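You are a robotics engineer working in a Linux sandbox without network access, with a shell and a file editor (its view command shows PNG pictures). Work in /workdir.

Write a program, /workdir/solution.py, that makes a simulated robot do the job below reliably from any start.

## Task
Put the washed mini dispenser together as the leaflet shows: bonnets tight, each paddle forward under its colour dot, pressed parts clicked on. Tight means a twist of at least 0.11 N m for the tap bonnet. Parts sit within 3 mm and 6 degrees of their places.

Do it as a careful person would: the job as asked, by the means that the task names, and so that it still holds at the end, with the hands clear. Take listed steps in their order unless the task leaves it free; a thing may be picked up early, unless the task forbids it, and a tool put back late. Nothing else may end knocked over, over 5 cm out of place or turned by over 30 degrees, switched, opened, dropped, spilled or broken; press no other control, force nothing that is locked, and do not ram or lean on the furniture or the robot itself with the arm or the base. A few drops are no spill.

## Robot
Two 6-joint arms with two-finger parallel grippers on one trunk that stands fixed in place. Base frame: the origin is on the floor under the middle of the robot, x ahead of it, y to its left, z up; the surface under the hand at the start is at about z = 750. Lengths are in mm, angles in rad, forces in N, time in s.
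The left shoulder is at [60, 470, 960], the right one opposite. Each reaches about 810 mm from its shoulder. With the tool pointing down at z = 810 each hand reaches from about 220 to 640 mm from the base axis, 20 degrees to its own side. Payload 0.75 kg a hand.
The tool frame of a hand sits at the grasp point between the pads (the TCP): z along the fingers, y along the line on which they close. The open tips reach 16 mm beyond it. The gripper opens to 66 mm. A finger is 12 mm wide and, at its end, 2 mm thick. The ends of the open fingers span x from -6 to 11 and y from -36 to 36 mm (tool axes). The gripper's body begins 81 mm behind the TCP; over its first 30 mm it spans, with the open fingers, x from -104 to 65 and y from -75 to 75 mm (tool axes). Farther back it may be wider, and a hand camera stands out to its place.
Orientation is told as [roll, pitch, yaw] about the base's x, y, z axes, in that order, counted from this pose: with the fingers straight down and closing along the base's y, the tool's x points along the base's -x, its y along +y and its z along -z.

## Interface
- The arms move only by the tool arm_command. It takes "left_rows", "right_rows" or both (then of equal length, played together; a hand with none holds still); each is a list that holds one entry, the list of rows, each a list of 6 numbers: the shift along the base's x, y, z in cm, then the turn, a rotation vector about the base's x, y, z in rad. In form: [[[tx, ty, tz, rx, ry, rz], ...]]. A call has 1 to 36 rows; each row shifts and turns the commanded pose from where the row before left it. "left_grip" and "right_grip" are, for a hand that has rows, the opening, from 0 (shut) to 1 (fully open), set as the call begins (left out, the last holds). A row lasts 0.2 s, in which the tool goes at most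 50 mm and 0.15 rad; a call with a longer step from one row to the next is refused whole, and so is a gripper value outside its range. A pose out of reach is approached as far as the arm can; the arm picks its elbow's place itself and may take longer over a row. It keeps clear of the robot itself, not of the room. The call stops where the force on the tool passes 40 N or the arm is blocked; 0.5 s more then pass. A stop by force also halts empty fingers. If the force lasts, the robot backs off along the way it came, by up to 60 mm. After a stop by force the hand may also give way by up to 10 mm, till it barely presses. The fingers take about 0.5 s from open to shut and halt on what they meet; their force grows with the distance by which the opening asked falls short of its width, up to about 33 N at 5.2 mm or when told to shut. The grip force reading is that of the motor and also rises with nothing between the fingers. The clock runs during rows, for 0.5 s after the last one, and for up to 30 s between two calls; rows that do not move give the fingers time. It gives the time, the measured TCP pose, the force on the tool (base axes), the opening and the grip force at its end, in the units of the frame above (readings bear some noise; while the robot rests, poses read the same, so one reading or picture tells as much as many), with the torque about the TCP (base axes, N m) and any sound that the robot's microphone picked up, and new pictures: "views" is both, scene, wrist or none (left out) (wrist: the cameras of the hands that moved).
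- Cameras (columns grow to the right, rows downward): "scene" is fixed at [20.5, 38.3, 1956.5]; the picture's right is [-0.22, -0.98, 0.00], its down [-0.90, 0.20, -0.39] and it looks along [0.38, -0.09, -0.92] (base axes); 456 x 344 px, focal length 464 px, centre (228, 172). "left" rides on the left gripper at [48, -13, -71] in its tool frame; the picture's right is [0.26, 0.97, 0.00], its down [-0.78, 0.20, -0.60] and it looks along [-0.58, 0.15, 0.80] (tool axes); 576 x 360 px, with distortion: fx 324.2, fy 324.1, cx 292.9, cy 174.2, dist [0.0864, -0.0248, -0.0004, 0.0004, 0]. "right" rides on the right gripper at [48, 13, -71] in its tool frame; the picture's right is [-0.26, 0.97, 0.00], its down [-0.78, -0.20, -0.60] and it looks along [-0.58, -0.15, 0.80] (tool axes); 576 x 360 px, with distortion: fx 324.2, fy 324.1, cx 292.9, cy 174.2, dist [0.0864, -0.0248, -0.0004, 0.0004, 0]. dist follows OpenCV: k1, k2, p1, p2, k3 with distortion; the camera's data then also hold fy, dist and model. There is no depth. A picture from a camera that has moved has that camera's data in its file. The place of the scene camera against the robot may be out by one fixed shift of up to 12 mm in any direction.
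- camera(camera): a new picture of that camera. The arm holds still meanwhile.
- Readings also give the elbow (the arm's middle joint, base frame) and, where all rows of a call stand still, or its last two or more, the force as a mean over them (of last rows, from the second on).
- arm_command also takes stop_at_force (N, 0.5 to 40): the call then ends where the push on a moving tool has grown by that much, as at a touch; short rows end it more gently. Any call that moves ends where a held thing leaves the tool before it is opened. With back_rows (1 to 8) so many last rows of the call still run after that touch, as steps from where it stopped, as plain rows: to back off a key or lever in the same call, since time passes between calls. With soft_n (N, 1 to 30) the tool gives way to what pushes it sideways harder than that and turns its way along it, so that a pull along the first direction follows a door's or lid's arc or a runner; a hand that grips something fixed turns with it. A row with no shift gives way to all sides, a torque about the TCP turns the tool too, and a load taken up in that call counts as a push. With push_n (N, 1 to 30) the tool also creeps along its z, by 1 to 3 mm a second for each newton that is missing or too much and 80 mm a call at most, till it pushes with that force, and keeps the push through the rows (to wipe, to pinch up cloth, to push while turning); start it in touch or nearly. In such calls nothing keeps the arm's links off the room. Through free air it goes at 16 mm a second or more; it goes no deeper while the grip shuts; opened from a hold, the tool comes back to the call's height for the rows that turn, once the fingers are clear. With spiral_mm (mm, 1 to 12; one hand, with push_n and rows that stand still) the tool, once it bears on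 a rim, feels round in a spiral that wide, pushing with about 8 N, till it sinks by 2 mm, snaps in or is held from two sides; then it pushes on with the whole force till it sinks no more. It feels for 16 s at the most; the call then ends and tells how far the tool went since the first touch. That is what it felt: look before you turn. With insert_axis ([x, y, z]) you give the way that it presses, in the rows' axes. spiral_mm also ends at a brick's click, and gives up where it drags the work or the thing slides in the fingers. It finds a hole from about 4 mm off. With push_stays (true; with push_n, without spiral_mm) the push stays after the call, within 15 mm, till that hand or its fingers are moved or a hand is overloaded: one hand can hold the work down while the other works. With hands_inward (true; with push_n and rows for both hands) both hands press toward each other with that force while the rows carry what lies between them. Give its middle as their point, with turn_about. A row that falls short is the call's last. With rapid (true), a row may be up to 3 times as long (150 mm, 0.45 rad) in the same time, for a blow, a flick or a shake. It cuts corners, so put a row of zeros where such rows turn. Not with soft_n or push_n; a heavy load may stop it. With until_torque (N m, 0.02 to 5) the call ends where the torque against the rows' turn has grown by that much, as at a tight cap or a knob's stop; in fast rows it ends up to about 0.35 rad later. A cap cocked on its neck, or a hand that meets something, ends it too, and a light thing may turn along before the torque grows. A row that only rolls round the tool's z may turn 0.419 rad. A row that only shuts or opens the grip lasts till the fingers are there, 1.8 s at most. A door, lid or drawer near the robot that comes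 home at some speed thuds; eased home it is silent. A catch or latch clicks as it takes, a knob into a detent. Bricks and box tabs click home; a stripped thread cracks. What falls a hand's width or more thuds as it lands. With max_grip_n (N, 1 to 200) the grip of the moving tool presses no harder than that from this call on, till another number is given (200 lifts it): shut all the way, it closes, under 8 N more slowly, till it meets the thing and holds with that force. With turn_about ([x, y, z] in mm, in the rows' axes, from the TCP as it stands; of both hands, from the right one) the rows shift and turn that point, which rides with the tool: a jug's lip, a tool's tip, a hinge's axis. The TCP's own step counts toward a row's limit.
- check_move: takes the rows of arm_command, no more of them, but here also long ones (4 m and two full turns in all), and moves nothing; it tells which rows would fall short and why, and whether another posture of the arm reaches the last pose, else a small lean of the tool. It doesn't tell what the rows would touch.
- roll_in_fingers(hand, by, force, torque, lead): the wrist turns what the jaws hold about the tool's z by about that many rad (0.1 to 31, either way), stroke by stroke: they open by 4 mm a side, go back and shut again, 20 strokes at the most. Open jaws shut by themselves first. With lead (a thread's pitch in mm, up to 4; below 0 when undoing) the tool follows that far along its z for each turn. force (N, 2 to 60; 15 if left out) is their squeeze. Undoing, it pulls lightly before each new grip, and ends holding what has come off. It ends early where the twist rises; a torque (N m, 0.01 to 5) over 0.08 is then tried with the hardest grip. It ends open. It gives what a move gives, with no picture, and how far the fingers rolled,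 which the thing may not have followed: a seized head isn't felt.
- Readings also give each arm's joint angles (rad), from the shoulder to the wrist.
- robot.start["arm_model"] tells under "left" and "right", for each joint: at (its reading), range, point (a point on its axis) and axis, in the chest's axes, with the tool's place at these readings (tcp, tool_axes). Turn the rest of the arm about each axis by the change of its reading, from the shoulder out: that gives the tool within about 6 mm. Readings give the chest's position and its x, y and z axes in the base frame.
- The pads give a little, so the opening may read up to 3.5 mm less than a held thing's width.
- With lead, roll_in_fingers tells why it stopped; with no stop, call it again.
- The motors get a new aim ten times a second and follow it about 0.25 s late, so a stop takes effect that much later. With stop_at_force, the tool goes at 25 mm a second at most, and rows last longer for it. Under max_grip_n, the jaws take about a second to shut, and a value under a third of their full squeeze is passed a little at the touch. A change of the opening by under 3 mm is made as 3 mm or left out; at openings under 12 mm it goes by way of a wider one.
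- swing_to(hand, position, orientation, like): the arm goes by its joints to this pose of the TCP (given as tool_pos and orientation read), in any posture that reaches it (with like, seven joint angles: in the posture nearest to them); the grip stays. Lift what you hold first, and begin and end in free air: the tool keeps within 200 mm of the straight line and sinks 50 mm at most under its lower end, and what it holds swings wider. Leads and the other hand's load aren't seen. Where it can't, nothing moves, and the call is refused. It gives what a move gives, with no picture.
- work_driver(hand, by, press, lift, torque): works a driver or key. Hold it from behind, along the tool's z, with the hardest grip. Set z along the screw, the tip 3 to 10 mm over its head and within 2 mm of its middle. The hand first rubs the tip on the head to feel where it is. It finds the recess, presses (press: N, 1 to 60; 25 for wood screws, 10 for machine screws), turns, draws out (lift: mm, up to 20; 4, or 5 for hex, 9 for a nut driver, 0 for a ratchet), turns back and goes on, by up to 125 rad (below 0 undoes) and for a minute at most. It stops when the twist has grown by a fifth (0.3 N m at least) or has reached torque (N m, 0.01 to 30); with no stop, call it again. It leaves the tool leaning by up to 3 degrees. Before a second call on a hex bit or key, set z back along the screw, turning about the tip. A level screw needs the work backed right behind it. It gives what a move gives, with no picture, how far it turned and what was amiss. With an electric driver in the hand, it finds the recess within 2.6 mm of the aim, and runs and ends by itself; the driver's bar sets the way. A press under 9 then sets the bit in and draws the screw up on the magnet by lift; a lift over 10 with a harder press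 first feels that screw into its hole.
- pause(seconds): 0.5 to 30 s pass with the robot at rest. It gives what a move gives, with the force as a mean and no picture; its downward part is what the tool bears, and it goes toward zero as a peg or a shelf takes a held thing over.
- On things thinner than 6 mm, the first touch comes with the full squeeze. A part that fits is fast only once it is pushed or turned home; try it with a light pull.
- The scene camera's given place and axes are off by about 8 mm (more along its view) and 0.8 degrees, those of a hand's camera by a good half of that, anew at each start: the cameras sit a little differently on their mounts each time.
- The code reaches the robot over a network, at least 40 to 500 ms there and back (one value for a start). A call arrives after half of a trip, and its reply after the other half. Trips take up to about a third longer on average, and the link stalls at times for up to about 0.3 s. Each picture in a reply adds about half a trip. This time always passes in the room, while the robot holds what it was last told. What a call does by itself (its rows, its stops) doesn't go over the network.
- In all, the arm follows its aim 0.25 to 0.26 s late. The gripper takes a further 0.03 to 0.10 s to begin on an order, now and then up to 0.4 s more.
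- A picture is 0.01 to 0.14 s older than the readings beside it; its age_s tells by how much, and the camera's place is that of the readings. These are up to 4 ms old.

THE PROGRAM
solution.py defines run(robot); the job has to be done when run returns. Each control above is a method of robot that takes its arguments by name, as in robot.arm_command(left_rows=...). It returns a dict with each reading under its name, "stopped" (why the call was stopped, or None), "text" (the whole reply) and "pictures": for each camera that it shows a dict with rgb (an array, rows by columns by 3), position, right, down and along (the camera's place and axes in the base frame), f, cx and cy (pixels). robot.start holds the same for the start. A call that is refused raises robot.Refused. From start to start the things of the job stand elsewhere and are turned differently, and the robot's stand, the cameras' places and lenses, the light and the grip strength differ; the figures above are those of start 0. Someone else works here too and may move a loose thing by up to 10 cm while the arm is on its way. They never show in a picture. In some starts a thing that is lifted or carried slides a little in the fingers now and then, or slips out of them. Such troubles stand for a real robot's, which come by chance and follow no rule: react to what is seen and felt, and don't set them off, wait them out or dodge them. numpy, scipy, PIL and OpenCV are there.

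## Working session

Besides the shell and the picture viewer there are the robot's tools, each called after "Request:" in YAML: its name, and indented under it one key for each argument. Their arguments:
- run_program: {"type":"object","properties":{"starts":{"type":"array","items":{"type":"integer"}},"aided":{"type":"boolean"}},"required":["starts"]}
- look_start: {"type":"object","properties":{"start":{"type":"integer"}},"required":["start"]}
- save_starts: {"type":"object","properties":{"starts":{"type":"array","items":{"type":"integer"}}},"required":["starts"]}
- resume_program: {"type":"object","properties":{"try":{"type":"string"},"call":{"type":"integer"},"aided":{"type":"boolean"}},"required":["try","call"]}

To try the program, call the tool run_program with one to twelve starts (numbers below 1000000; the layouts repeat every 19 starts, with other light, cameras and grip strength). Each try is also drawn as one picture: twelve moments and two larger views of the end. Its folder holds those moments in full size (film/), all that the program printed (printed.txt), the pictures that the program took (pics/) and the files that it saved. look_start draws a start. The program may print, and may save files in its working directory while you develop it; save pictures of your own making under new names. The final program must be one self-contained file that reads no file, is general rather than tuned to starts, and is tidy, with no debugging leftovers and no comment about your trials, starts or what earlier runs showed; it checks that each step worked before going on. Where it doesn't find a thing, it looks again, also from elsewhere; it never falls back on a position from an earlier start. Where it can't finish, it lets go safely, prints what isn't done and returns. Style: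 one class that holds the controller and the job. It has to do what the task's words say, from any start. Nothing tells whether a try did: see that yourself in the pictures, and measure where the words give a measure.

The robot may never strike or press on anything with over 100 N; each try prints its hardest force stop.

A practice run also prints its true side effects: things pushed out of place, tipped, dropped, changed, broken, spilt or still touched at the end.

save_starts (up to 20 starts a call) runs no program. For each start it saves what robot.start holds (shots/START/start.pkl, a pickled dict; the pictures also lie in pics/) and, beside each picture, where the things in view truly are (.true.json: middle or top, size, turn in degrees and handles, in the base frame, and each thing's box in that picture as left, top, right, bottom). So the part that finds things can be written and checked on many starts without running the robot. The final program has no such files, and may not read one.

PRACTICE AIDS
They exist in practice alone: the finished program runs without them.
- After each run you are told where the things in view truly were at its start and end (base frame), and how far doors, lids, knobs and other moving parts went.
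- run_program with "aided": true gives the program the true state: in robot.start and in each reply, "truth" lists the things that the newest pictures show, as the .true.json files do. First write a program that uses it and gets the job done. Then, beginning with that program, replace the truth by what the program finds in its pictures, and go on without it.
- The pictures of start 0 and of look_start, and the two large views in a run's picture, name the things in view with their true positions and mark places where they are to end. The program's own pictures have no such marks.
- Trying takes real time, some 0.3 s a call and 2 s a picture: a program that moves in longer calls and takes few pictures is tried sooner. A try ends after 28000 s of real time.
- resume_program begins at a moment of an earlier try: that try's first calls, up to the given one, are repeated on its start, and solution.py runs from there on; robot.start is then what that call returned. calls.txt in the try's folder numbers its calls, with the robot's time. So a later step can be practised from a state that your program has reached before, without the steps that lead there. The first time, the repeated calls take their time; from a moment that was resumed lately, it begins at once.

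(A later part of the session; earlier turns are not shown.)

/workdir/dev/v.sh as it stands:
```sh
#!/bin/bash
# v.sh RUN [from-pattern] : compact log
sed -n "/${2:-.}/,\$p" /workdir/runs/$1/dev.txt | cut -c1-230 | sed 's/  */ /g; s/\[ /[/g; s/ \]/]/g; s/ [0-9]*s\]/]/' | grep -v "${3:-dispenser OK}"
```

```bash
cd /workdir && dev/v.sh 034_start108 "STEP 10" "dispenser OK\|route\|NO None\|grille\| pan \|collar\|spike\|filter\|paddle OK" | cut -c1-250 | head -150
```

```text
[365] STEP 10 bonnet
[365] plan right bonnet lean 0 here 3.2 there 3.2 q [0.8 0.62 1.03 -0.04 1.5 0.32]
[367] pic 90 right bonnet OK share 0.97 n 173 surprise 0.5 step [-0.21 -0.12 -0.01 0.08 0.02 0.02]
[370] at grasp [0.73 -0.44 0.82 -0.17 0.15 -0.25]
[371] width 32.2 24.4
[373] pic 91 right bonnet OK share 0.95 n 192 surprise 0.2 step [-0.07 -0.19 -0.12 0.08 0.01 0.13]
[373] spin merit 3.2460482286069525
[375] pic 92 right bonnet OK share 0.90 n 193 surprise 0.7 step [-0.02 -0.11 0.15 0.12 -0.17 0.09]
[375] seen F [0. -0.4 3.8] w 32.2 q3 1.01 lag [0. 22. 4. -0. 1. 2.] part [-0.12 -1.37 44.65 -1.77 -2.04 0.09] Tz 0.04 <[422.0, -104.0, 967.0] yaw -64.0 tilt 3 z [953.0, 981.0]> 
[378] pic 93 right bonnet OK share 0.85 n 192 surprise 0.5 step [0.01 0.01 0.08 -0.01 -0.04 0.09]
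[378] pic 93 right bonnet OK share 0.85 n 192 surprise 0.3 step [0.02 -0.01 0.14 -0.01 -0.02 0.17]
[378] pic 93 right bonnet OK share 0.88 n 192 surprise 0.3 step [0.02 -0.01 0.16 -0.02 -0.55 0.89]
[378] seen F [-2. -1.5 1.5] w 32.2 q3 1.01 lag [-2. 22. -1. -1. 0. 0.] part [0.64 0.77 26.51 -0.88 -0.61 0.] Tz 0.0 <[423.0, -102.0, 949.0] yaw -63.0 tilt 1 z [936.0, 963.0]> 
[383] settled F [-4.2 -4.2 -0.8] w 32.2 q3 1.01 lag [0. 9. 2. -0. -4. 0.] part [0.45 -0.28 22.34 -0.65 0.08 0.08] Tz -0.02 <[422.0, -103.0, 945.0] yaw -63.0 tilt 0 z [932.0, 958.0]> 
[384] lower 8 0 0 F [-8.1 -8.2 -2.5] w 32.2 q3 1.00 lag [0. 18. 2. 0. -0. 0.] part [0.35 -0.37 13.07 -0.01 0.82 0.08] Tz 0.03 <[422.0, -102.0, 935.0] yaw -63.0 tilt 1 z [922.0, 948.0]> 
[385] lower 8 0.0 0 F [-4.9 -6. 2.9] w 32.2 q3 1.00 lag [0. 22. 0. 0. 1. 0.] part [0.15 -0.58 6.32 0.44 1.33 0.07] Tz 0.02 <[422.0, -102.0, 929.0] yaw -63.0 tilt 0 z [916.0, 942.0]> 
[389] pic 94 right bonnet OK share 0.75 n 174 surprise 0.8 step [-0.02 -0.05 -0.71 -0.25 -0.06 -0.05]
[389] pic 94 right bonnet OK share 0.75 n 176 surprise 0.5 step [-0.02 0.02 -0.86 -0.29 -0.05 -0.04]
[389] pic 94 right bonnet OK share 0.75 n 176 surprise 0.2 step [-0.01 0.03 -0.88 -0.31 -0.05 -0.03]
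[389] misfit bonnet [-0.47 -0.04 6.53 -0.26 0.01 0.07] False <[422.0, -102.0, 929.0] yaw -63.0 tilt 0 z [916.0, 942.0]> <[510.0, -156.0, 870.0] yaw -93.0 tilt 0 z [750.0, 989.0]>
[389] strokes [('r', 11, 11.1), ('r', 16, 10.9), ('r', 17, 9.3), ('r', 17, 7.9), ('r', 16, 8.0), ('r', 16, 7.5), ('r', 15, 8.2), ('r', 15, 7.8), ('r', 14, 8.1), ('r', 5, 1.6), ('l', 0, -1.0), ('l', 0, -1.7), ('l', 0, -2.3), 
[391] pic 95 right bonnet OK share 0.84 n 195 surprise 1.5 step [-0.16 -0.1 -0.28 -0.04 0.06 0.01]
[391] pic 95 right bonnet OK share 0.83 n 195 surprise 1.0 step [-0.18 -0.08 -0.36 -0.06 0.07 0.04]
[391] pic 95 right bonnet OK share 0.81 n 195 surprise 0.4 step [-0.18 -0.07 -0.4 -0.07 0.07 0.05]
[391] bonnet [-0.57 -0.23 6.63 -0.25 -0.05 0.07]
[393] stroke 0 6.0 twist 0.02 off [-1.39 0.05 17.69] <[422.0, -102.0, 929.0] yaw -63.0 tilt 0 z [916.0, 942.0]> <[510.0, -156.0, 870.0] yaw -93.0 tilt 0 z [750.0, 989.0]> F [7.8 8.9 -0.2] w 43.0 q3 1.05 lag [-1. -26. 11
[395] stroke 1 6.0 twist 0.03 off [0.19 -0.36 24.71] <[422.0, -102.0, 929.0] yaw -143.0 tilt 0 z [916.0, 942.0]> <[510.0, -156.0, 870.0] yaw -93.0 tilt 0 z [750.0, 989.0]> F [5.8 5. 0.1] w 31.7 q3 1.06 lag [1. -9. 7. 0.
[397] stroke 2 5.6 twist 0.08 off [-0.05 0. 22.86] <[422.0, -102.0, 928.0] yaw 137.0 tilt 0 z [915.0, 941.0]> <[510.0, -156.0, 870.0] yaw -93.0 tilt 0 z [750.0, 989.0]> F [7.5 7.2 -0.1] w 32.2 q3 1.06 lag [1. -12. 7
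[399] stroke 3 5.1 twist 0.07 off [0.15 -0.4 22.71] <[422.0, -102.0, 928.0] yaw 59.0 tilt 0 z [915.0, 941.0]> <[510.0, -156.0, 870.0] yaw -93.0 tilt 0 z [750.0, 989.0]> F [6.6 6.5 -0.5] w 31.5 q3 1.06 lag [1. -14. 11.
[401] pic 96 right bonnet OK share 0.75 n 231 surprise 2.0 step [-0.13 -0.19 -0.54 -0.29 0.02 -0.04]
[401] pic 96 right bonnet OK share 0.78 n 231 surprise 1.5 step [-0.15 -0.2 -0.62 -0.22 -0.04 -0.06]
[401] pic 96 right bonnet OK share 0.78 n 232 surprise 0.6 step [-0.17 -0.2 -0.69 -0.18 -0.08 -0.07]
[401] bonnet [-0.36 -0.32 5.02 -0.21 -0.03 0.]
[402] stroke 4 4.7 twist 0.05 off [0.45 -0.53 23.26] <[422.0, -102.0, 927.0] yaw -21.0 tilt 0 z [914.0, 940.0]> <[510.0, -156.0, 870.0] yaw -93.0 tilt 0 z [750.0, 989.0]> F [9.4 8.9 0.3] w 32.0 q3 1.06 lag [1. -10. 6. 
[404] stroke 5 4.2 twist 0.04 off [0.23 -0.77 22.08] <[422.0, -102.0, 927.0] yaw -101.0 tilt 0 z [914.0, 940.0]> <[510.0, -156.0, 870.0] yaw -93.0 tilt 0 z [750.0, 989.0]> F [11.9 11.1 2.2] w 32.2 q3 1.06 lag [1. -9. 4. 
[406] stroke 6 3.8 twist 0.08 off [0.42 -0.56 21.8] <[422.0, -102.0, 926.0] yaw 180.0 tilt 0 z [913.0, 939.0]> <[510.0, -156.0, 870.0] yaw -93.0 tilt 0 z [750.0, 989.0]> F [9.5 8.7 0.9] w 31.5 q3 1.06 lag [1. -13. 11. 
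[408] stroke 7 3.3 twist 0.03 off [0.54 -1.06 21.63] <[422.0, -102.0, 926.0] yaw 100.0 tilt 0 z [913.0, 939.0]> <[510.0, -156.0, 870.0] yaw -93.0 tilt 0 z [750.0, 989.0]> F [9.1 8.6 0.8] w 32.0 q3 1.06 lag [1. -11. 8. 
[410] pic 97 right bonnet OK share 0.80 n 227 surprise 1.2 step [-0.14 -0.11 -0.34 -0.19 0.1 -0.]
[410] pic 97 right bonnet OK share 0.80 n 226 surprise 0.9 step [-0.16 -0.1 -0.4 -0.17 0.06 0.]
[410] pic 97 right bonnet OK share 0.79 n 227 surprise 0.4 step [-0.18 -0.1 -0.44 -0.16 0. -0.01]
[410] bonnet [-0.07 -0.14 3.03 -0.12 -0.15 -0.]
[411] stroke 8 2.9 twist 0.05 off [0.34 -0.32 20.66] <[422.0, -102.0, 926.0] yaw 21.0 tilt 0 z [913.0, 939.0]> <[509.0, -156.0, 870.0] yaw -93.0 tilt 0 z [750.0, 989.0]> F [7.4 6.7 -1.8] w 32.2 q3 1.07 lag [1. -13. 7.
[413] stroke 9 2.4 twist 0.04 off [-0.29 -0.11 20.54] <[422.0, -102.0, 925.0] yaw -59.0 tilt 0 z [912.0, 938.0]> <[509.0, -156.0, 870.0] yaw -93.0 tilt 0 z [750.0, 989.0]> F [10.4 10.7 1.7] w 31.5 q3 1.07 lag [-1. -10. 6
[415] stroke 10 2.0 twist 0.08 off [-0.02 -0.74 19.07] <[422.0, -103.0, 925.0] yaw -139.0 tilt 0 z [912.0, 938.0]> <[509.0, -156.0, 870.0] yaw -93.0 tilt 0 z [750.0, 989.0]> F [6.8 6.7 -2.5] w 32.0 q3 1.07 lag [1. -14. 
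[417] stroke 11 1.6 twist 0.07 off [0.58 -0.69 19.06] <[422.0, -103.0, 924.0] yaw 142.0 tilt 0 z [911.0, 937.0]> <[509.0, -156.0, 870.0] yaw -93.0 tilt 0 z [750.0, 989.0]> F [10.7 10.7 0.4] w 32.0 q3 1.07 lag [1. -13. 1
[419] pic 98 right bonnet OK share 0.81 n 220 surprise 1.5 step [-0.1 -0.29 -0.67 -0.1 0.06 -0.04]
[419] pic 98 right bonnet OK share 0.80 n 220 surprise 1.3 step [-0.1 -0.29 -0.7 -0.09 0.04 -0.02]
[419] pic 98 right bonnet OK share 0.80 n 219 surprise 0.6 step [-0.12 -0.28 -0.76 -0.07 -0. -0.02]
[419] bonnet [-0.1 -0.12 1.21 -0.06 -0.1 -0.]
[420] stroke 12 1.1 twist 0.06 off [-0.06 0.08 18.44] <[422.0, -103.0, 924.0] yaw 63.0 tilt 0 z [911.0, 937.0]> <[509.0, -156.0, 870.0] yaw -93.0 tilt 0 z [750.0, 989.0]> F [7.8 8.6 -1.1] w 31.5 q3 1.07 lag [-1. -15. 12
[422] stroke 13 0.7 twist 0.06 off [-0.39 0.35 18.46] <[422.0, -103.0, 923.0] yaw -16.0 tilt 0 z [910.0, 936.0]> <[509.0, -156.0, 870.0] yaw -93.0 tilt 0 z [750.0, 989.0]> F [5.7 6.8 -5.] w 32.2 q3 1.07 lag [-1. -15. 1
[424] stroke 14 0.2 twist 0.46 off [-3.43 3.01 18.01] <[422.0, -103.0, 923.0] yaw -78.0 tilt 0 z [910.0, 936.0]> <[509.0, -156.0, 870.0] yaw -93.0 tilt 0 z [750.0, 989.0]> F [4.9 7.1 -3.7] w 31.7 q3 1.07 lag [-8. -13. 
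[426] stroke 15 -0.2 twist 0.45 off [-2.69 2.29 16.97] <[422.0, -103.0, 923.0] yaw -78.0 tilt 0 z [910.0, 936.0]> <[509.0, -156.0, 870.0] yaw -93.0 tilt 0 z [750.0, 989.0]> F [10.9 13.6 2.6] w 31.7 q3 1.07 lag [-6. -15. 
[428] pic 99 right bonnet OK share 0.77 n 221 surprise 0.8 step [-0.2 -0.08 -0.04 -0.12 0.08 -0.04]
[428] pic 99 right bonnet OK share 0.78 n 220 surprise 0.6 step [-0.22 -0.08 -0.05 -0.12 0.03 -0.03]
[428] pic 99 right bonnet OK share 0.78 n 222 surprise 0.3 step [-0.24 -0.08 -0.07 -0.11 -0.03 -0.03]
[428] bonnet [0.03 -0.12 -0.03 -0.08 -0.09 -0.]
[430] misfit bonnet [0.03 -0.12 -0.03 -0.08 -0.09 -0.] True <[422.0, -103.0, 923.0] yaw -78.0 tilt 0 z [910.0, 936.0]> <[509.0, -156.0, 870.0] yaw -93.0 tilt 0 z [750.0, 989.0]>
[430] CHECKPOINT done 10 bonnet 430
[430] STEP 11 bonnet
[430] plan right bonnet lean 0 here 1.9 there 3.8 q [0.66 0.37 1.46 -0.04 1.33 0.19]
[432] pic 100 right bonnet OK share 0.95 n 171 surprise 0.7 step [-0.24 -0.29 -0.1 0.13 0.02 0.02]
[434] at grasp [0.82 0.15 -1.34 0.67 -0. -2.28]
[435] width 31.5 25.1
[437] pic 101 right bonnet OK share 0.93 n 187 surprise 0.9 step [0.21 0.59 0.69 -0.03 0. 0.1]
[437] spin merit 3.936107004465847
[439] pic 102 right bonnet OK share 0.79 n 145 surprise 0.8 step [0.07 0.04 -0.21 -0.06 -0.02 -0.05]
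[439] pic 102 right bonnet OK share 0.79 n 186 surprise 0.4 step [-0.01 -0.07 0.08 0.02 -0.11 0.14]
[439] pic 102 right bonnet OK share 0.76 n 186 surprise 0.2 step [-0.01 -0.08 0.09 0.04 -0.19 0.23]
[439] pic 102 right bonnet OK share 0.77 n 189 surprise 0.3 step [-0.02 -0.08 0.1 0.05 -0.69 0.87]
[439] seen F [0.3 0.1 3.5] w 31.5 q3 1.42 lag [3. 15. 13. 3. -6. 18.] part [2.32 -2.39 45.26 -2.46 -1.88 -0.13] Tz 0.01 <[418.0, -201.0, 968.0] yaw -70.0 tilt 3 z [954.0, 982.0]> 
[442] pic 103 right bonnet OK share 0.76 n 159 surprise 0.6 step [-0.02 -0.07 0.08 -0.03 0.01 -0.]
[442] pic 103 right bonnet OK share 0.79 n 189 surprise 0.7 step [0.02 -0. 0.18 -0.13 -0.06 0.11]
[442] pic 103 right bonnet OK share 0.77 n 189 surprise 0.4 step [0.05 -0.03 0.32 -0.1 -0.14 0.25]
[442] pic 103 right bonnet OK share 0.80 n 188 surprise 0.5 step [0.06 -0.03 0.33 -0.1 -0.83 1.25]
[442] seen F [-2.6 -2.8 0.5] w 31.5 q3 1.42 lag [-0. 19. 0. 5. -2. 6.] part [1.32 -0.48 26.09 -1.41 -0.65 0.03] Tz -0.05 <[417.0, -199.0, 949.0] yaw -69.0 tilt 1 z [935.0, 962.0]> 
[447] settled F [-4.4 -3.5 0.1] w 31.5 q3 1.43 lag [-0. 19. -1. 3. 1. 1.] part [0.81 0.18 23.43 -1.09 -0.62 -0.1] Tz 0.01 <[417.0, -198.0, 946.0] yaw -68.0 tilt 1 z [933.0, 960.0]> 
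[448] lower 8 0 0 F [-1.4 -1.9 1.9] w 31.5 q3 1.43 lag [0. 21. 0. 0. 2. 6.] part [0.81 0.16 16.25 -0.48 -0.08 -0.11] Tz -0.02 <[417.0, -198.0, 939.0] yaw -68.0 tilt 0 z [926.0, 952.0]> 
[449] lower 8 0.0 0 F [-3. -2.4 0.1] w 31.5 q3 1.43 lag [0. 20. -2. 0. 2. 8.] part [0.25 -0.36 8.04 0.26 0.56 -0.] Tz -0.05 <[417.0, -198.0, 930.0] yaw -67.0 tilt 2 z [917.0, 944.0]> 
[450] lower 8 0.0 0 F [-3.8 -3. 6.2] w 31.5 q3 1.43 lag [0. 21. 0. 0. -2. 0.] part [-0.18 -0.74 6.73 0.48 0.76 -0.] Tz -0.04 <[416.0, -198.0, 929.0] yaw -67.0 tilt 0 z [916.0, 942.0]> 
[454] pic 104 right bonnet OK share 0.78 n 171 surprise 1.4 step [0.12 0.56 -1.03 -0.42 -0.05 -0.02]
[454] pic 104 right bonnet OK share 0.78 n 170 surprise 0.8 step [0.12 0.64 -1.17 -0.51 -0.07 -0.04]
[454] pic 104 right bonnet OK share 0.78 n 170 surprise 0.3 step [0.12 0.71 -1.28 -0.69 -0.1 -0.06]
[454] misfit bonnet [-0.49 -0.12 7.09 -0.4 -0.17 -0.11] False <[416.0, -198.0, 929.0] yaw -67.0 tilt 0 z [916.0, 942.0]> <[509.0, -156.0, 870.0] yaw -93.0 tilt 0 z [750.0, 989.0]>
[454] strokes [('r', 11, 11.1), ('r', 17, 11.0), ('r', 17, 10.4), ('r', 17, 9.9), ('r', 17, 9.5), ('r', 17, 9.3), ('r', 17, 9.0), ('r', 17, 8.7), ('r', 12, 7.9), ('r', 6, 2.7), ('l', 0, -1.0), ('l', 0, -1.7), ('l', 0, -2.3),
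[456] pic 105 right bonnet OK share 0.78 n 195 surprise 0.9 step [0.08 -0.17 0.23 0.13 -0.04 -0.01]
[456] pic 105 right bonnet OK share 0.79 n 194 surprise 0.6 step [0.07 -0.19 0.3 0.19 -0.06 -0.04]
[456] pic 105 right bonnet OK share 0.79 n 194 surprise 0.3 step [0.06 -0.22 0.31 0.29 -0.08 -0.06]
[456] bonnet [-0.5 -0.08 6.84 -0.3 -0.08 -0.11]
[458] stroke 0 6.0 twist 0.02 off [-1.44 -0.04 18.96] <[416.0, -198.0, 929.0] yaw -67.0 tilt 0 z [916.0, 942.0]> <[509.0, -156.0, 870.0] yaw -93.0 tilt 0 z [750.0, 989.0]> F [4.8 3.4 0.9] w 43.7 q3 1.47 lag [-3. -3. 10. 2. 
[460] stroke 1 6.0 twist 0.08 off [0.46 -0.18 24.13] <[416.0, -198.0, 929.0] yaw -147.0 tilt 0 z [916.0, 942.0]> <[509.0, -156.0, 870.0] yaw -93.0 tilt 0 z [750.0, 989.0]> F [6.8 4.2 9.7] w 31.5 q3 1.46 lag [-0. 4. 18. 2.
[462] stroke 2 5.6 twist 0.07 off [1.23 -1.25 26.11] <[416.0, -199.0, 928.0] yaw 133.0 tilt 0 z [915.0, 941.0]> <[509.0, -156.0, 870.0] yaw -93.0 tilt 0 z [750.0, 989.0]> F [4.8 1.4 10.6] w 32.2 q3 1.46 lag [2. 11. 15. 
[464] stroke 3 5.1 twist 0.04 off [0.83 -0.51 26.92] <[416.0, -198.0, 928.0] yaw 54.0 tilt 0 z [915.0, 941.0]> <[509.0, -156.0, 870.0] yaw -93.0 tilt 0 z [750.0, 989.0]> F [2.1 0.9 8.2] w 32.0 q3 1.47 lag [2. 16. 11. 0. 
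[466] pic 106 right bonnet OK share 0.81 n 225 surprise 0.4 step [0.05 -0.14 -0.04 -0.04 -0.04 0.02]
[466] pic 106 right bonnet OK share 0.82 n 225 surprise 0.4 step [0.05 -0.14 -0.05 -0.03 -0.03 0.01]
[466] pic 106 right bonnet OK share 0.81 n 220 surprise 0.2 step [0.03 -0.14 -0.09 -0.02 -0.04 -0.03]
[466] bonnet [-0.06 -0.01 4.56 -0.04 -0.01 0.]
[467] stroke 4 4.7 twist 0.03 off [0.35 0.14 28.66] <[416.0, -198.0, 927.0] yaw -26.0 tilt 0 z [914.0, 940.0]> <[509.0, -156.0, 870.0] yaw -93.0 tilt 0 z [750.0, 989.0]> F [6. 4.4 12.5] w 31.5 q3 1.47 lag [1. 20. 10. -
[469] stroke 5 4.2 twist -0.01 off [1.13 -0.92 30.07] <[416.0, -199.0, 927.0] yaw -107.0 tilt 0 z [914.0, 940.0]> <[509.0, -156.0, 870.0] yaw -93.0 tilt 0 z [750.0, 989.0]> F [1.8 0. 11.7] w 32.0 q3 1.47 lag [3. 26. 9.
[471] stroke 6 3.8 twist 0.06 off [1.09 -0.74 28.7] <[416.0, -199.0, 926.0] yaw 174.0 tilt 0 z [913.0, 939.0]> <[509.0, -156.0, 870.0] yaw -93.0 tilt 0 z [750.0, 989.0]> F [3.8 1.8 13.5] w 31.7 q3 1.47 lag [4. 22. 13. -
[473] stroke 7 3.3 twist 0.03 off [0.92 -0.29 28.6] <[416.0, -199.0, 926.0] yaw 93.0 tilt 0 z [913.0, 939.0]> <[509.0, -156.0, 870.0] yaw -93.0 tilt 0 z [750.0, 989.0]> F [3.5 0.3 12.8] w 31.3 q3 1.47 lag [3. 25. 9. -3
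[475] pic 107 right bonnet OK share 0.80 n 224 surprise 0.3 step [0.05 -0.05 0.01 0.05 -0.12 -0.07]
[475] pic 107 right bonnet OK share 0.80 n 224 surprise 0.3 step [0.05 -0.06 0.02 0.06 -0.12 -0.08]
[475] pic 107 right bonnet OK share 0.80 n 224 surprise 0.2 step [0.03 -0.06 -0.01 0.1 -0.16 -0.11]
[475] bonnet [-0.02 0.02 2.83 -0.01 0.14 -0.]
[476] stroke 8 2.9 twist 0.03 off [0.89 -0.04 27.05] <[416.0, -199.0, 925.0] yaw 13.0 tilt 0 z [912.0, 938.0]> <[509.0, -156.0, 870.0] yaw -93.0 tilt 0 z [750.0, 989.0]> F [5.4 2.2 12.4] w 32.2 q3 1.48 lag [3. 21. 8. -5
[478] stroke 9 2.4 twist 0.07 off [0.95 -0.53 28.3] <[416.0, -199.0, 925.0] yaw -66.0 tilt 0 z [912.0, 938.0]> <[509.0, -156.0, 870.0] yaw -93.0 tilt 0 z [750.0, 989.0]> F [4.3 2. 14.8] w 31.7 q3 1.48 lag [4. 27. 9. -
[480] stroke 10 2.0 twist 0.10 off [1.18 -0.97 26.06] <[416.0, -199.0, 925.0] yaw -147.0 tilt 0 z [912.0, 938.0]> <[509.0, -156.0, 870.0] yaw -93.0 tilt 0 z [750.0, 989.0]> F [3.5 0.7 12.8] w 31.5 q3 1.48 lag [6. 22. 9.
[482] stroke 11 1.6 twist 0.05 off [1.01 -0.74 26.5] <[416.0, -199.0, 924.0] yaw 133.0 tilt 0 z [911.0, 937.0]> <[509.0, -156.0, 870.0] yaw -93.0 tilt 0 z [750.0, 989.0]> F [4.2 0.7 15.3] w 32.0 q3 1.48 lag [4. 23. 10. 
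[484] pic 108 right bonnet OK share 0.79 n 223 surprise 0.5 step [0.05 -0.04 -0.18 0.04 -0.09 -0.01]
[484] pic 108 right bonnet OK share 0.80 n 223 surprise 0.4 step [0.05 -0.04 -0.2 0.05 -0.09 -0.03]
[484] pic 108 right bonnet OK share 0.82 n 222 surprise 0.2 step [0.01 -0.04 -0.26 0.1 -0.13 -0.09]
[484] bonnet [-0.05 -0.01 1.17 0.01 0.07 0.]
[485] stroke 12 1.1 twist 0.08 off [1.89 -0.77 26.03] <[416.0, -199.0, 924.0] yaw 53.0 tilt 0 z [911.0, 937.0]> <[509.0, -156.0, 870.0] yaw -93.0 tilt 0 z [750.0, 989.0]> F [1.5 0. 14.] w 31.7 q3 1.48 lag [6. 22. 12. -
[487] stroke 13 0.7 twist 0.04 off [2.29 -1.24 25.62] <[416.0, -199.0, 923.0] yaw -27.0 tilt 0 z [910.0, 936.0]> <[509.0, -156.0, 870.0] yaw -93.0 tilt 0 z [750.0, 989.0]> F [4.7 0.9 14.5] w 31.3 q3 1.48 lag [6. 23. 10. 
[489] stroke 14 0.2 twist 0.30 off [5.63 -4.5 25.7] <[416.0, -199.0, 923.0] yaw -67.0 tilt 0 z [910.0, 936.0]> <[509.0, -156.0, 870.0] yaw -93.0 tilt 0 z [750.0, 989.0]> F [8.3 -0.7 15.] w 31.1 q3 1.48 lag [9. 21. 16. 
[491] stroke 15 -0.2 twist 1.83 off [11.73 -5.55 22.68] <[415.0, -197.0, 923.0] yaw -68.0 tilt 0 z [910.0, 936.0]> <[509.0, -155.0, 870.0] yaw -94.0 tilt 0 z [750.0, 989.0]> F [11.5 0.4 9.5] w 27.4 q3 1.48 lag [8. 14. 
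[495] pic 109 right bonnet OK share 0.87 n 71 surprise 2.3 step [0.18 0.46 -0.17 0.06 -0. 0.02]
[495] pic 109 right bonnet OK share 0.89 n 72 surprise 1.2 step [0.05 0.46 -0.72 -0.01 -0.01 -0.09]
[495] pic 109 right bonnet OK share 0.92 n 74 surprise 0.8 step [-0.3 0.2 -2.07 0.1 0. -0.4]
[498] pic 111 right bonnet OK share 0.82 n 65 surprise 0.4 step [0.05 0.07 -0.11 0.01 -0.01 -0.]
[498] pic 111 right bonnet OK share 1.00 n 21 surprise 2.5 step [0.83 0.09 -0.3 -0.16 -0.48 -0.41]
[498] misfit bonnet [-0.67 0.3 0.22 -0.61 0.22 0.] False <[415.0, -195.0, 923.0] yaw -69.0 tilt 0 z [910.0, 936.0]> <[509.0, -154.0, 870.0] yaw -95.0 tilt 0 z [750.0, 989.0]>
[498] strokes [('r', 11, 11.1), ('r', 17, 11.0), ('r', 17, 10.4), ('r', 17, 9.9), ('r', 17, 9.5), ('r', 17, 9.3), ('r', 17, 9.0), ('r', 17, 8.7), ('r', 12, 7.9), ('r', 6, 2.7), ('l', 0, -1.0), ('l', 0, -1.7), ('l', 0, -2.3),
[500] pic 112 right bonnet OK share 0.74 n 197 surprise 2.2 step [-0.53 0.35 -0.33 0.22 0.23 0.07]
[500] pic 112 right bonnet OK share 0.75 n 197 surprise 1.6 step [-0.55 0.33 -0.3 0.29 0.19 0.11]
[500] pic 112 right bonnet OK share 0.77 n 197 surprise 0.7 step [-0.56 0.3 -0.3 0.4 0.17 0.15]
[500] bonnet [-0.59 -0.07 0.8 -0.33 0.13 -0.]
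[504] stroke 0 0.2 twist 0.14 off [-4.29 1.94 11.18] <[415.0, -195.0, 923.0] yaw -69.0 tilt 0 z [910.0, 936.0]> <[509.0, -154.0, 870.0] yaw -95.0 tilt 0 z [750.0, 989.0]> F [1.1 2.6 -0.7] w 43.0 q3 1.48 lag [-8. -4. 5. -
[506] stroke 1 0.2 twist 0.24 off [0.52 0.11 15.91] <[415.0, -195.0, 923.0] yaw -69.0 tilt 0 z [910.0, 936.0]> <[509.0, -154.0, 870.0] yaw -95.0 tilt 0 z [750.0, 989.0]> F [5.5 3.6 4.4] w 31.7 q3 1.47 lag [-1. 4. 9. 4. 
[508] stroke 2 -0.2 twist 1.10 off [5.44 -3.85 17.72] <[415.0, -195.0, 923.0] yaw -69.0 tilt 0 z [910.0, 936.0]> <[509.0, -154.0, 870.0] yaw -95.0 tilt 0 z [750.0, 989.0]> F [10.1 2.1 6.] w 31.7 q3 1.47 lag [5. 8. 10. 
[510] stroke 3 -0.7 twist 0.22 off [5.98 -3.89 20.89] <[415.0, -194.0, 923.0] yaw -69.0 tilt 0 z [910.0, 936.0]> <[509.0, -154.0, 870.0] yaw -95.0 tilt 0 z [750.0, 989.0]> F [7.2 0.6 9.7] w 31.3 q3 1.47 lag [10. 15. 10. 12.
[512] pic 113 right bonnet OK share 0.83 n 221 surprise 0.4 step [0.09 -0.03 -0.1 0.06 -0.12 -0.05]
[512] pic 113 right bonnet OK share 0.84 n 222 surprise 0.4 step [0.1 -0.04 -0.08 0.07 -0.11 -0.05]
[512] pic 113 right bonnet OK share 0.83 n 222 surprise 0.2 step [0.09 -0.04 -0.1 0.09 -0.11 -0.07]
[512] bonnet [-0.04 0.03 0.03 -0. 0.13 -0.]
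[513] stroke 4 -1.1 twist 1.05 off [10.68 -7.16 23.69] <[414.0, -193.0, 923.0] yaw -69.0 tilt 0 z [910.0, 936.0]> <[509.0, -153.0, 870.0] yaw -95.0 tilt 0 z [750.0, 989.0]> F [8.3 -1.6 10.7] w 28.3 q3 1.47 lag [12. 19. 11. 
[514] >> right hand out of reach, approached as far as the arm can: row 1 (row 1: the arm can't take that pose from this posture; short by 0.0 mm and 0.07 rad)
[517] pic 114 right bonnet OK share 0.92 n 73 surprise 1.0 step [-0.1 0.14 -0.23 0.02 0.01 -0.01]
[519] pic 115 right bonnet NO share 0.67 n 46 surprise 0.9 step [-0.13 -0.33 -0.27 0.04 -0.03 -0.05]
[519] pic 115 right bonnet OK share 0.72 n 46 surprise 0.7 step [-0.37 -0.58 -0.62 0.07 -0.09 -0.07]
[519] pic 115 right bonnet OK share 0.75 n 48 surprise 1.2 step [-0.56 -0.55 -0.98 0.75 -0.66 -0.55]
[520] pic 116 right bonnet OK share 0.86 n 74 surprise 1.8 step [0.15 0.48 -0.28 0.1 -0.1 -0.07]
[520] pic 116 right bonnet OK share 0.93 n 14 surprise 0.3 step [0.11 -0.02 -0.06 -0.01 -0.02 -0.01]
[520] misfit bonnet [-0.14 0.04 0.03 -0.03 0.13 -0.] False <[414.0, -193.0, 923.0] yaw -69.0 tilt 0 z [910.0, 936.0]> <[509.0, -153.0, 870.0] yaw -95.0 tilt 0 z [750.0, 989.0]>
[520] strokes [('r', 11, 11.1), ('r', 17, 11.0), ('r', 17, 10.4), ('r', 17, 9.9), ('r', 17, 9.5), ('r', 17, 9.3), ('r', 17, 9.0), ('r', 17, 8.7), ('r', 12, 7.9), ('r', 6, 2.7), ('l', 0, -1.0), ('l', 0, -1.7), ('l', 0, -2.3),
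[522] pic 117 right bonnet OK share 0.75 n 198 surprise 1.2 step [-0.05 0.09 -0.48 -0.05 -0.04 -0.02]
[522] pic 117 right bonnet OK share 0.78 n 197 surprise 0.9 step [-0.05 0.15 -0.61 -0.09 -0.04 -0.03]
[522] pic 117 right bonnet OK share 0.76 n 196 surprise 0.4 step [-0.06 0.18 -0.71 -0.12 -0.06 -0.05]
[522] bonnet [-0.31 -0.14 0.56 -0.14 0.13 -0.]
```

```bash
cd /workdir && cat > dev/sum.py <<'E'
import sys,re
for run in sys.argv[1:]:
    txt=open(f'/workdir/runs/{run}/dev.txt').read()
    parts=re.split(r'(?=\[\d+ \d+s\] STEP \d+)',txt); out=[]
    for k,p in enumerate(parts):
        ns=[int(a) for a in re.findall(r'^\[(\d+) ',p,re.M)]
        f=''.join(c*p.count(key) for c,key in (('g','at grasp'),('r','] relay'),('S','] strokes'),('P','] tool merit'),('!','heard: pop'),('?','] settled'),('X','stopped in'),('O','out of reach'),('T','thud'),('N','route NONE')))
        f=re.sub(r'(.)\1{3,}',lambda m:f'{m[1]}{len(m[0])}',f)
        out.append(f"{k-1}:{ns[-1]-ns[0]}{f.replace('g?','') if k else f}")
    print(run[-3:],' '.join(out))
E
python3 dev/sum.py $(ls runs | grep "^034_")
```

```text
108 -1:32 0:45ggrP? 1:22 2:40ggr? 3:44ggr? 4:47gPPP? 5:44ggr? 6:24 7:20 8:23 9:24 10:65gS? 11:125gS4?O 12:57g? 13:29
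110 -1:32 0:46ggrP? 1:30 2:39ggr? 3:40ggr? 4:32gPP? 5:93ggr?
111 -1:15
112 -1:38 0:46ggrP? 1:43ggr? 2:40ggr? 3:45ggr? 4:27gP? 5:39ggr? 6:21 7:21 8:22 9:44g? 10:65gS? 11:66gS? 12:62gggr? 13:29
114 -1:34 0:45ggrP? 1:41ggr? 2:44ggr? 3:44ggr? 4:28gP? 5:38ggr? 6:22 7:21 8:28 9:23 10:78gSS?X 11:65gS? 12:94g!?XO9
115 -1:32 0:42ggrP? 1:21 2:40ggr? 3:39ggr? 4:31gP? 5:40ggr? 6:22 7:27 8:22 9:24 10:59gS? 11:92gS?? 12:27 13:32
116 -1:32 0:51ggrP? 1:88g4r? 2:41ggr? 3:45ggr? 4:33gP? 5:56ggrP? 6:20 7:21 8:26 9:26 10:66gS? 11:70gS? 12:97g5r? 13:31
117 -1:44 0:48ggrP? 1:39ggr? 2:39ggr? 3:40ggr? 4:28gP? 5:41ggr? 6:20 7:24 8:24 9:23 10:101gSSS?X 11:82gS? 12:23 13:44!O14N8
119 -1:40 0:43ggrP? 1:25 2:33gr? 3:42ggr? 4:27gP? 5:40ggr? 6:23 7:40
120 -1:46P 0:46ggrP? 1:38ggr? 2:43ggr? 3:43ggr? 4:41gPP? 5:45ggr? 6:23 7:19 8:22 9:22 10:76gS? 11:76gS? 12:40ggr? 13:28
122 -1:52P 0:42ggrP? 1:35ggr? 2:44ggr? 3:38ggr? 4:42gPP? 5:64gggr?? 6:24 7:22 8:25 9:26 10:60gS? 11:61gS? 12:38ggr? 13:33g!?
126 -1:47P 0:45ggrP? 1:39ggr? 2:45ggr? 3:44ggr? 4:53gP4? 5:28 6:22 7:25 8:37 9:27 10:67gS? 11:62gS? 12:51ggr? 13:28
```

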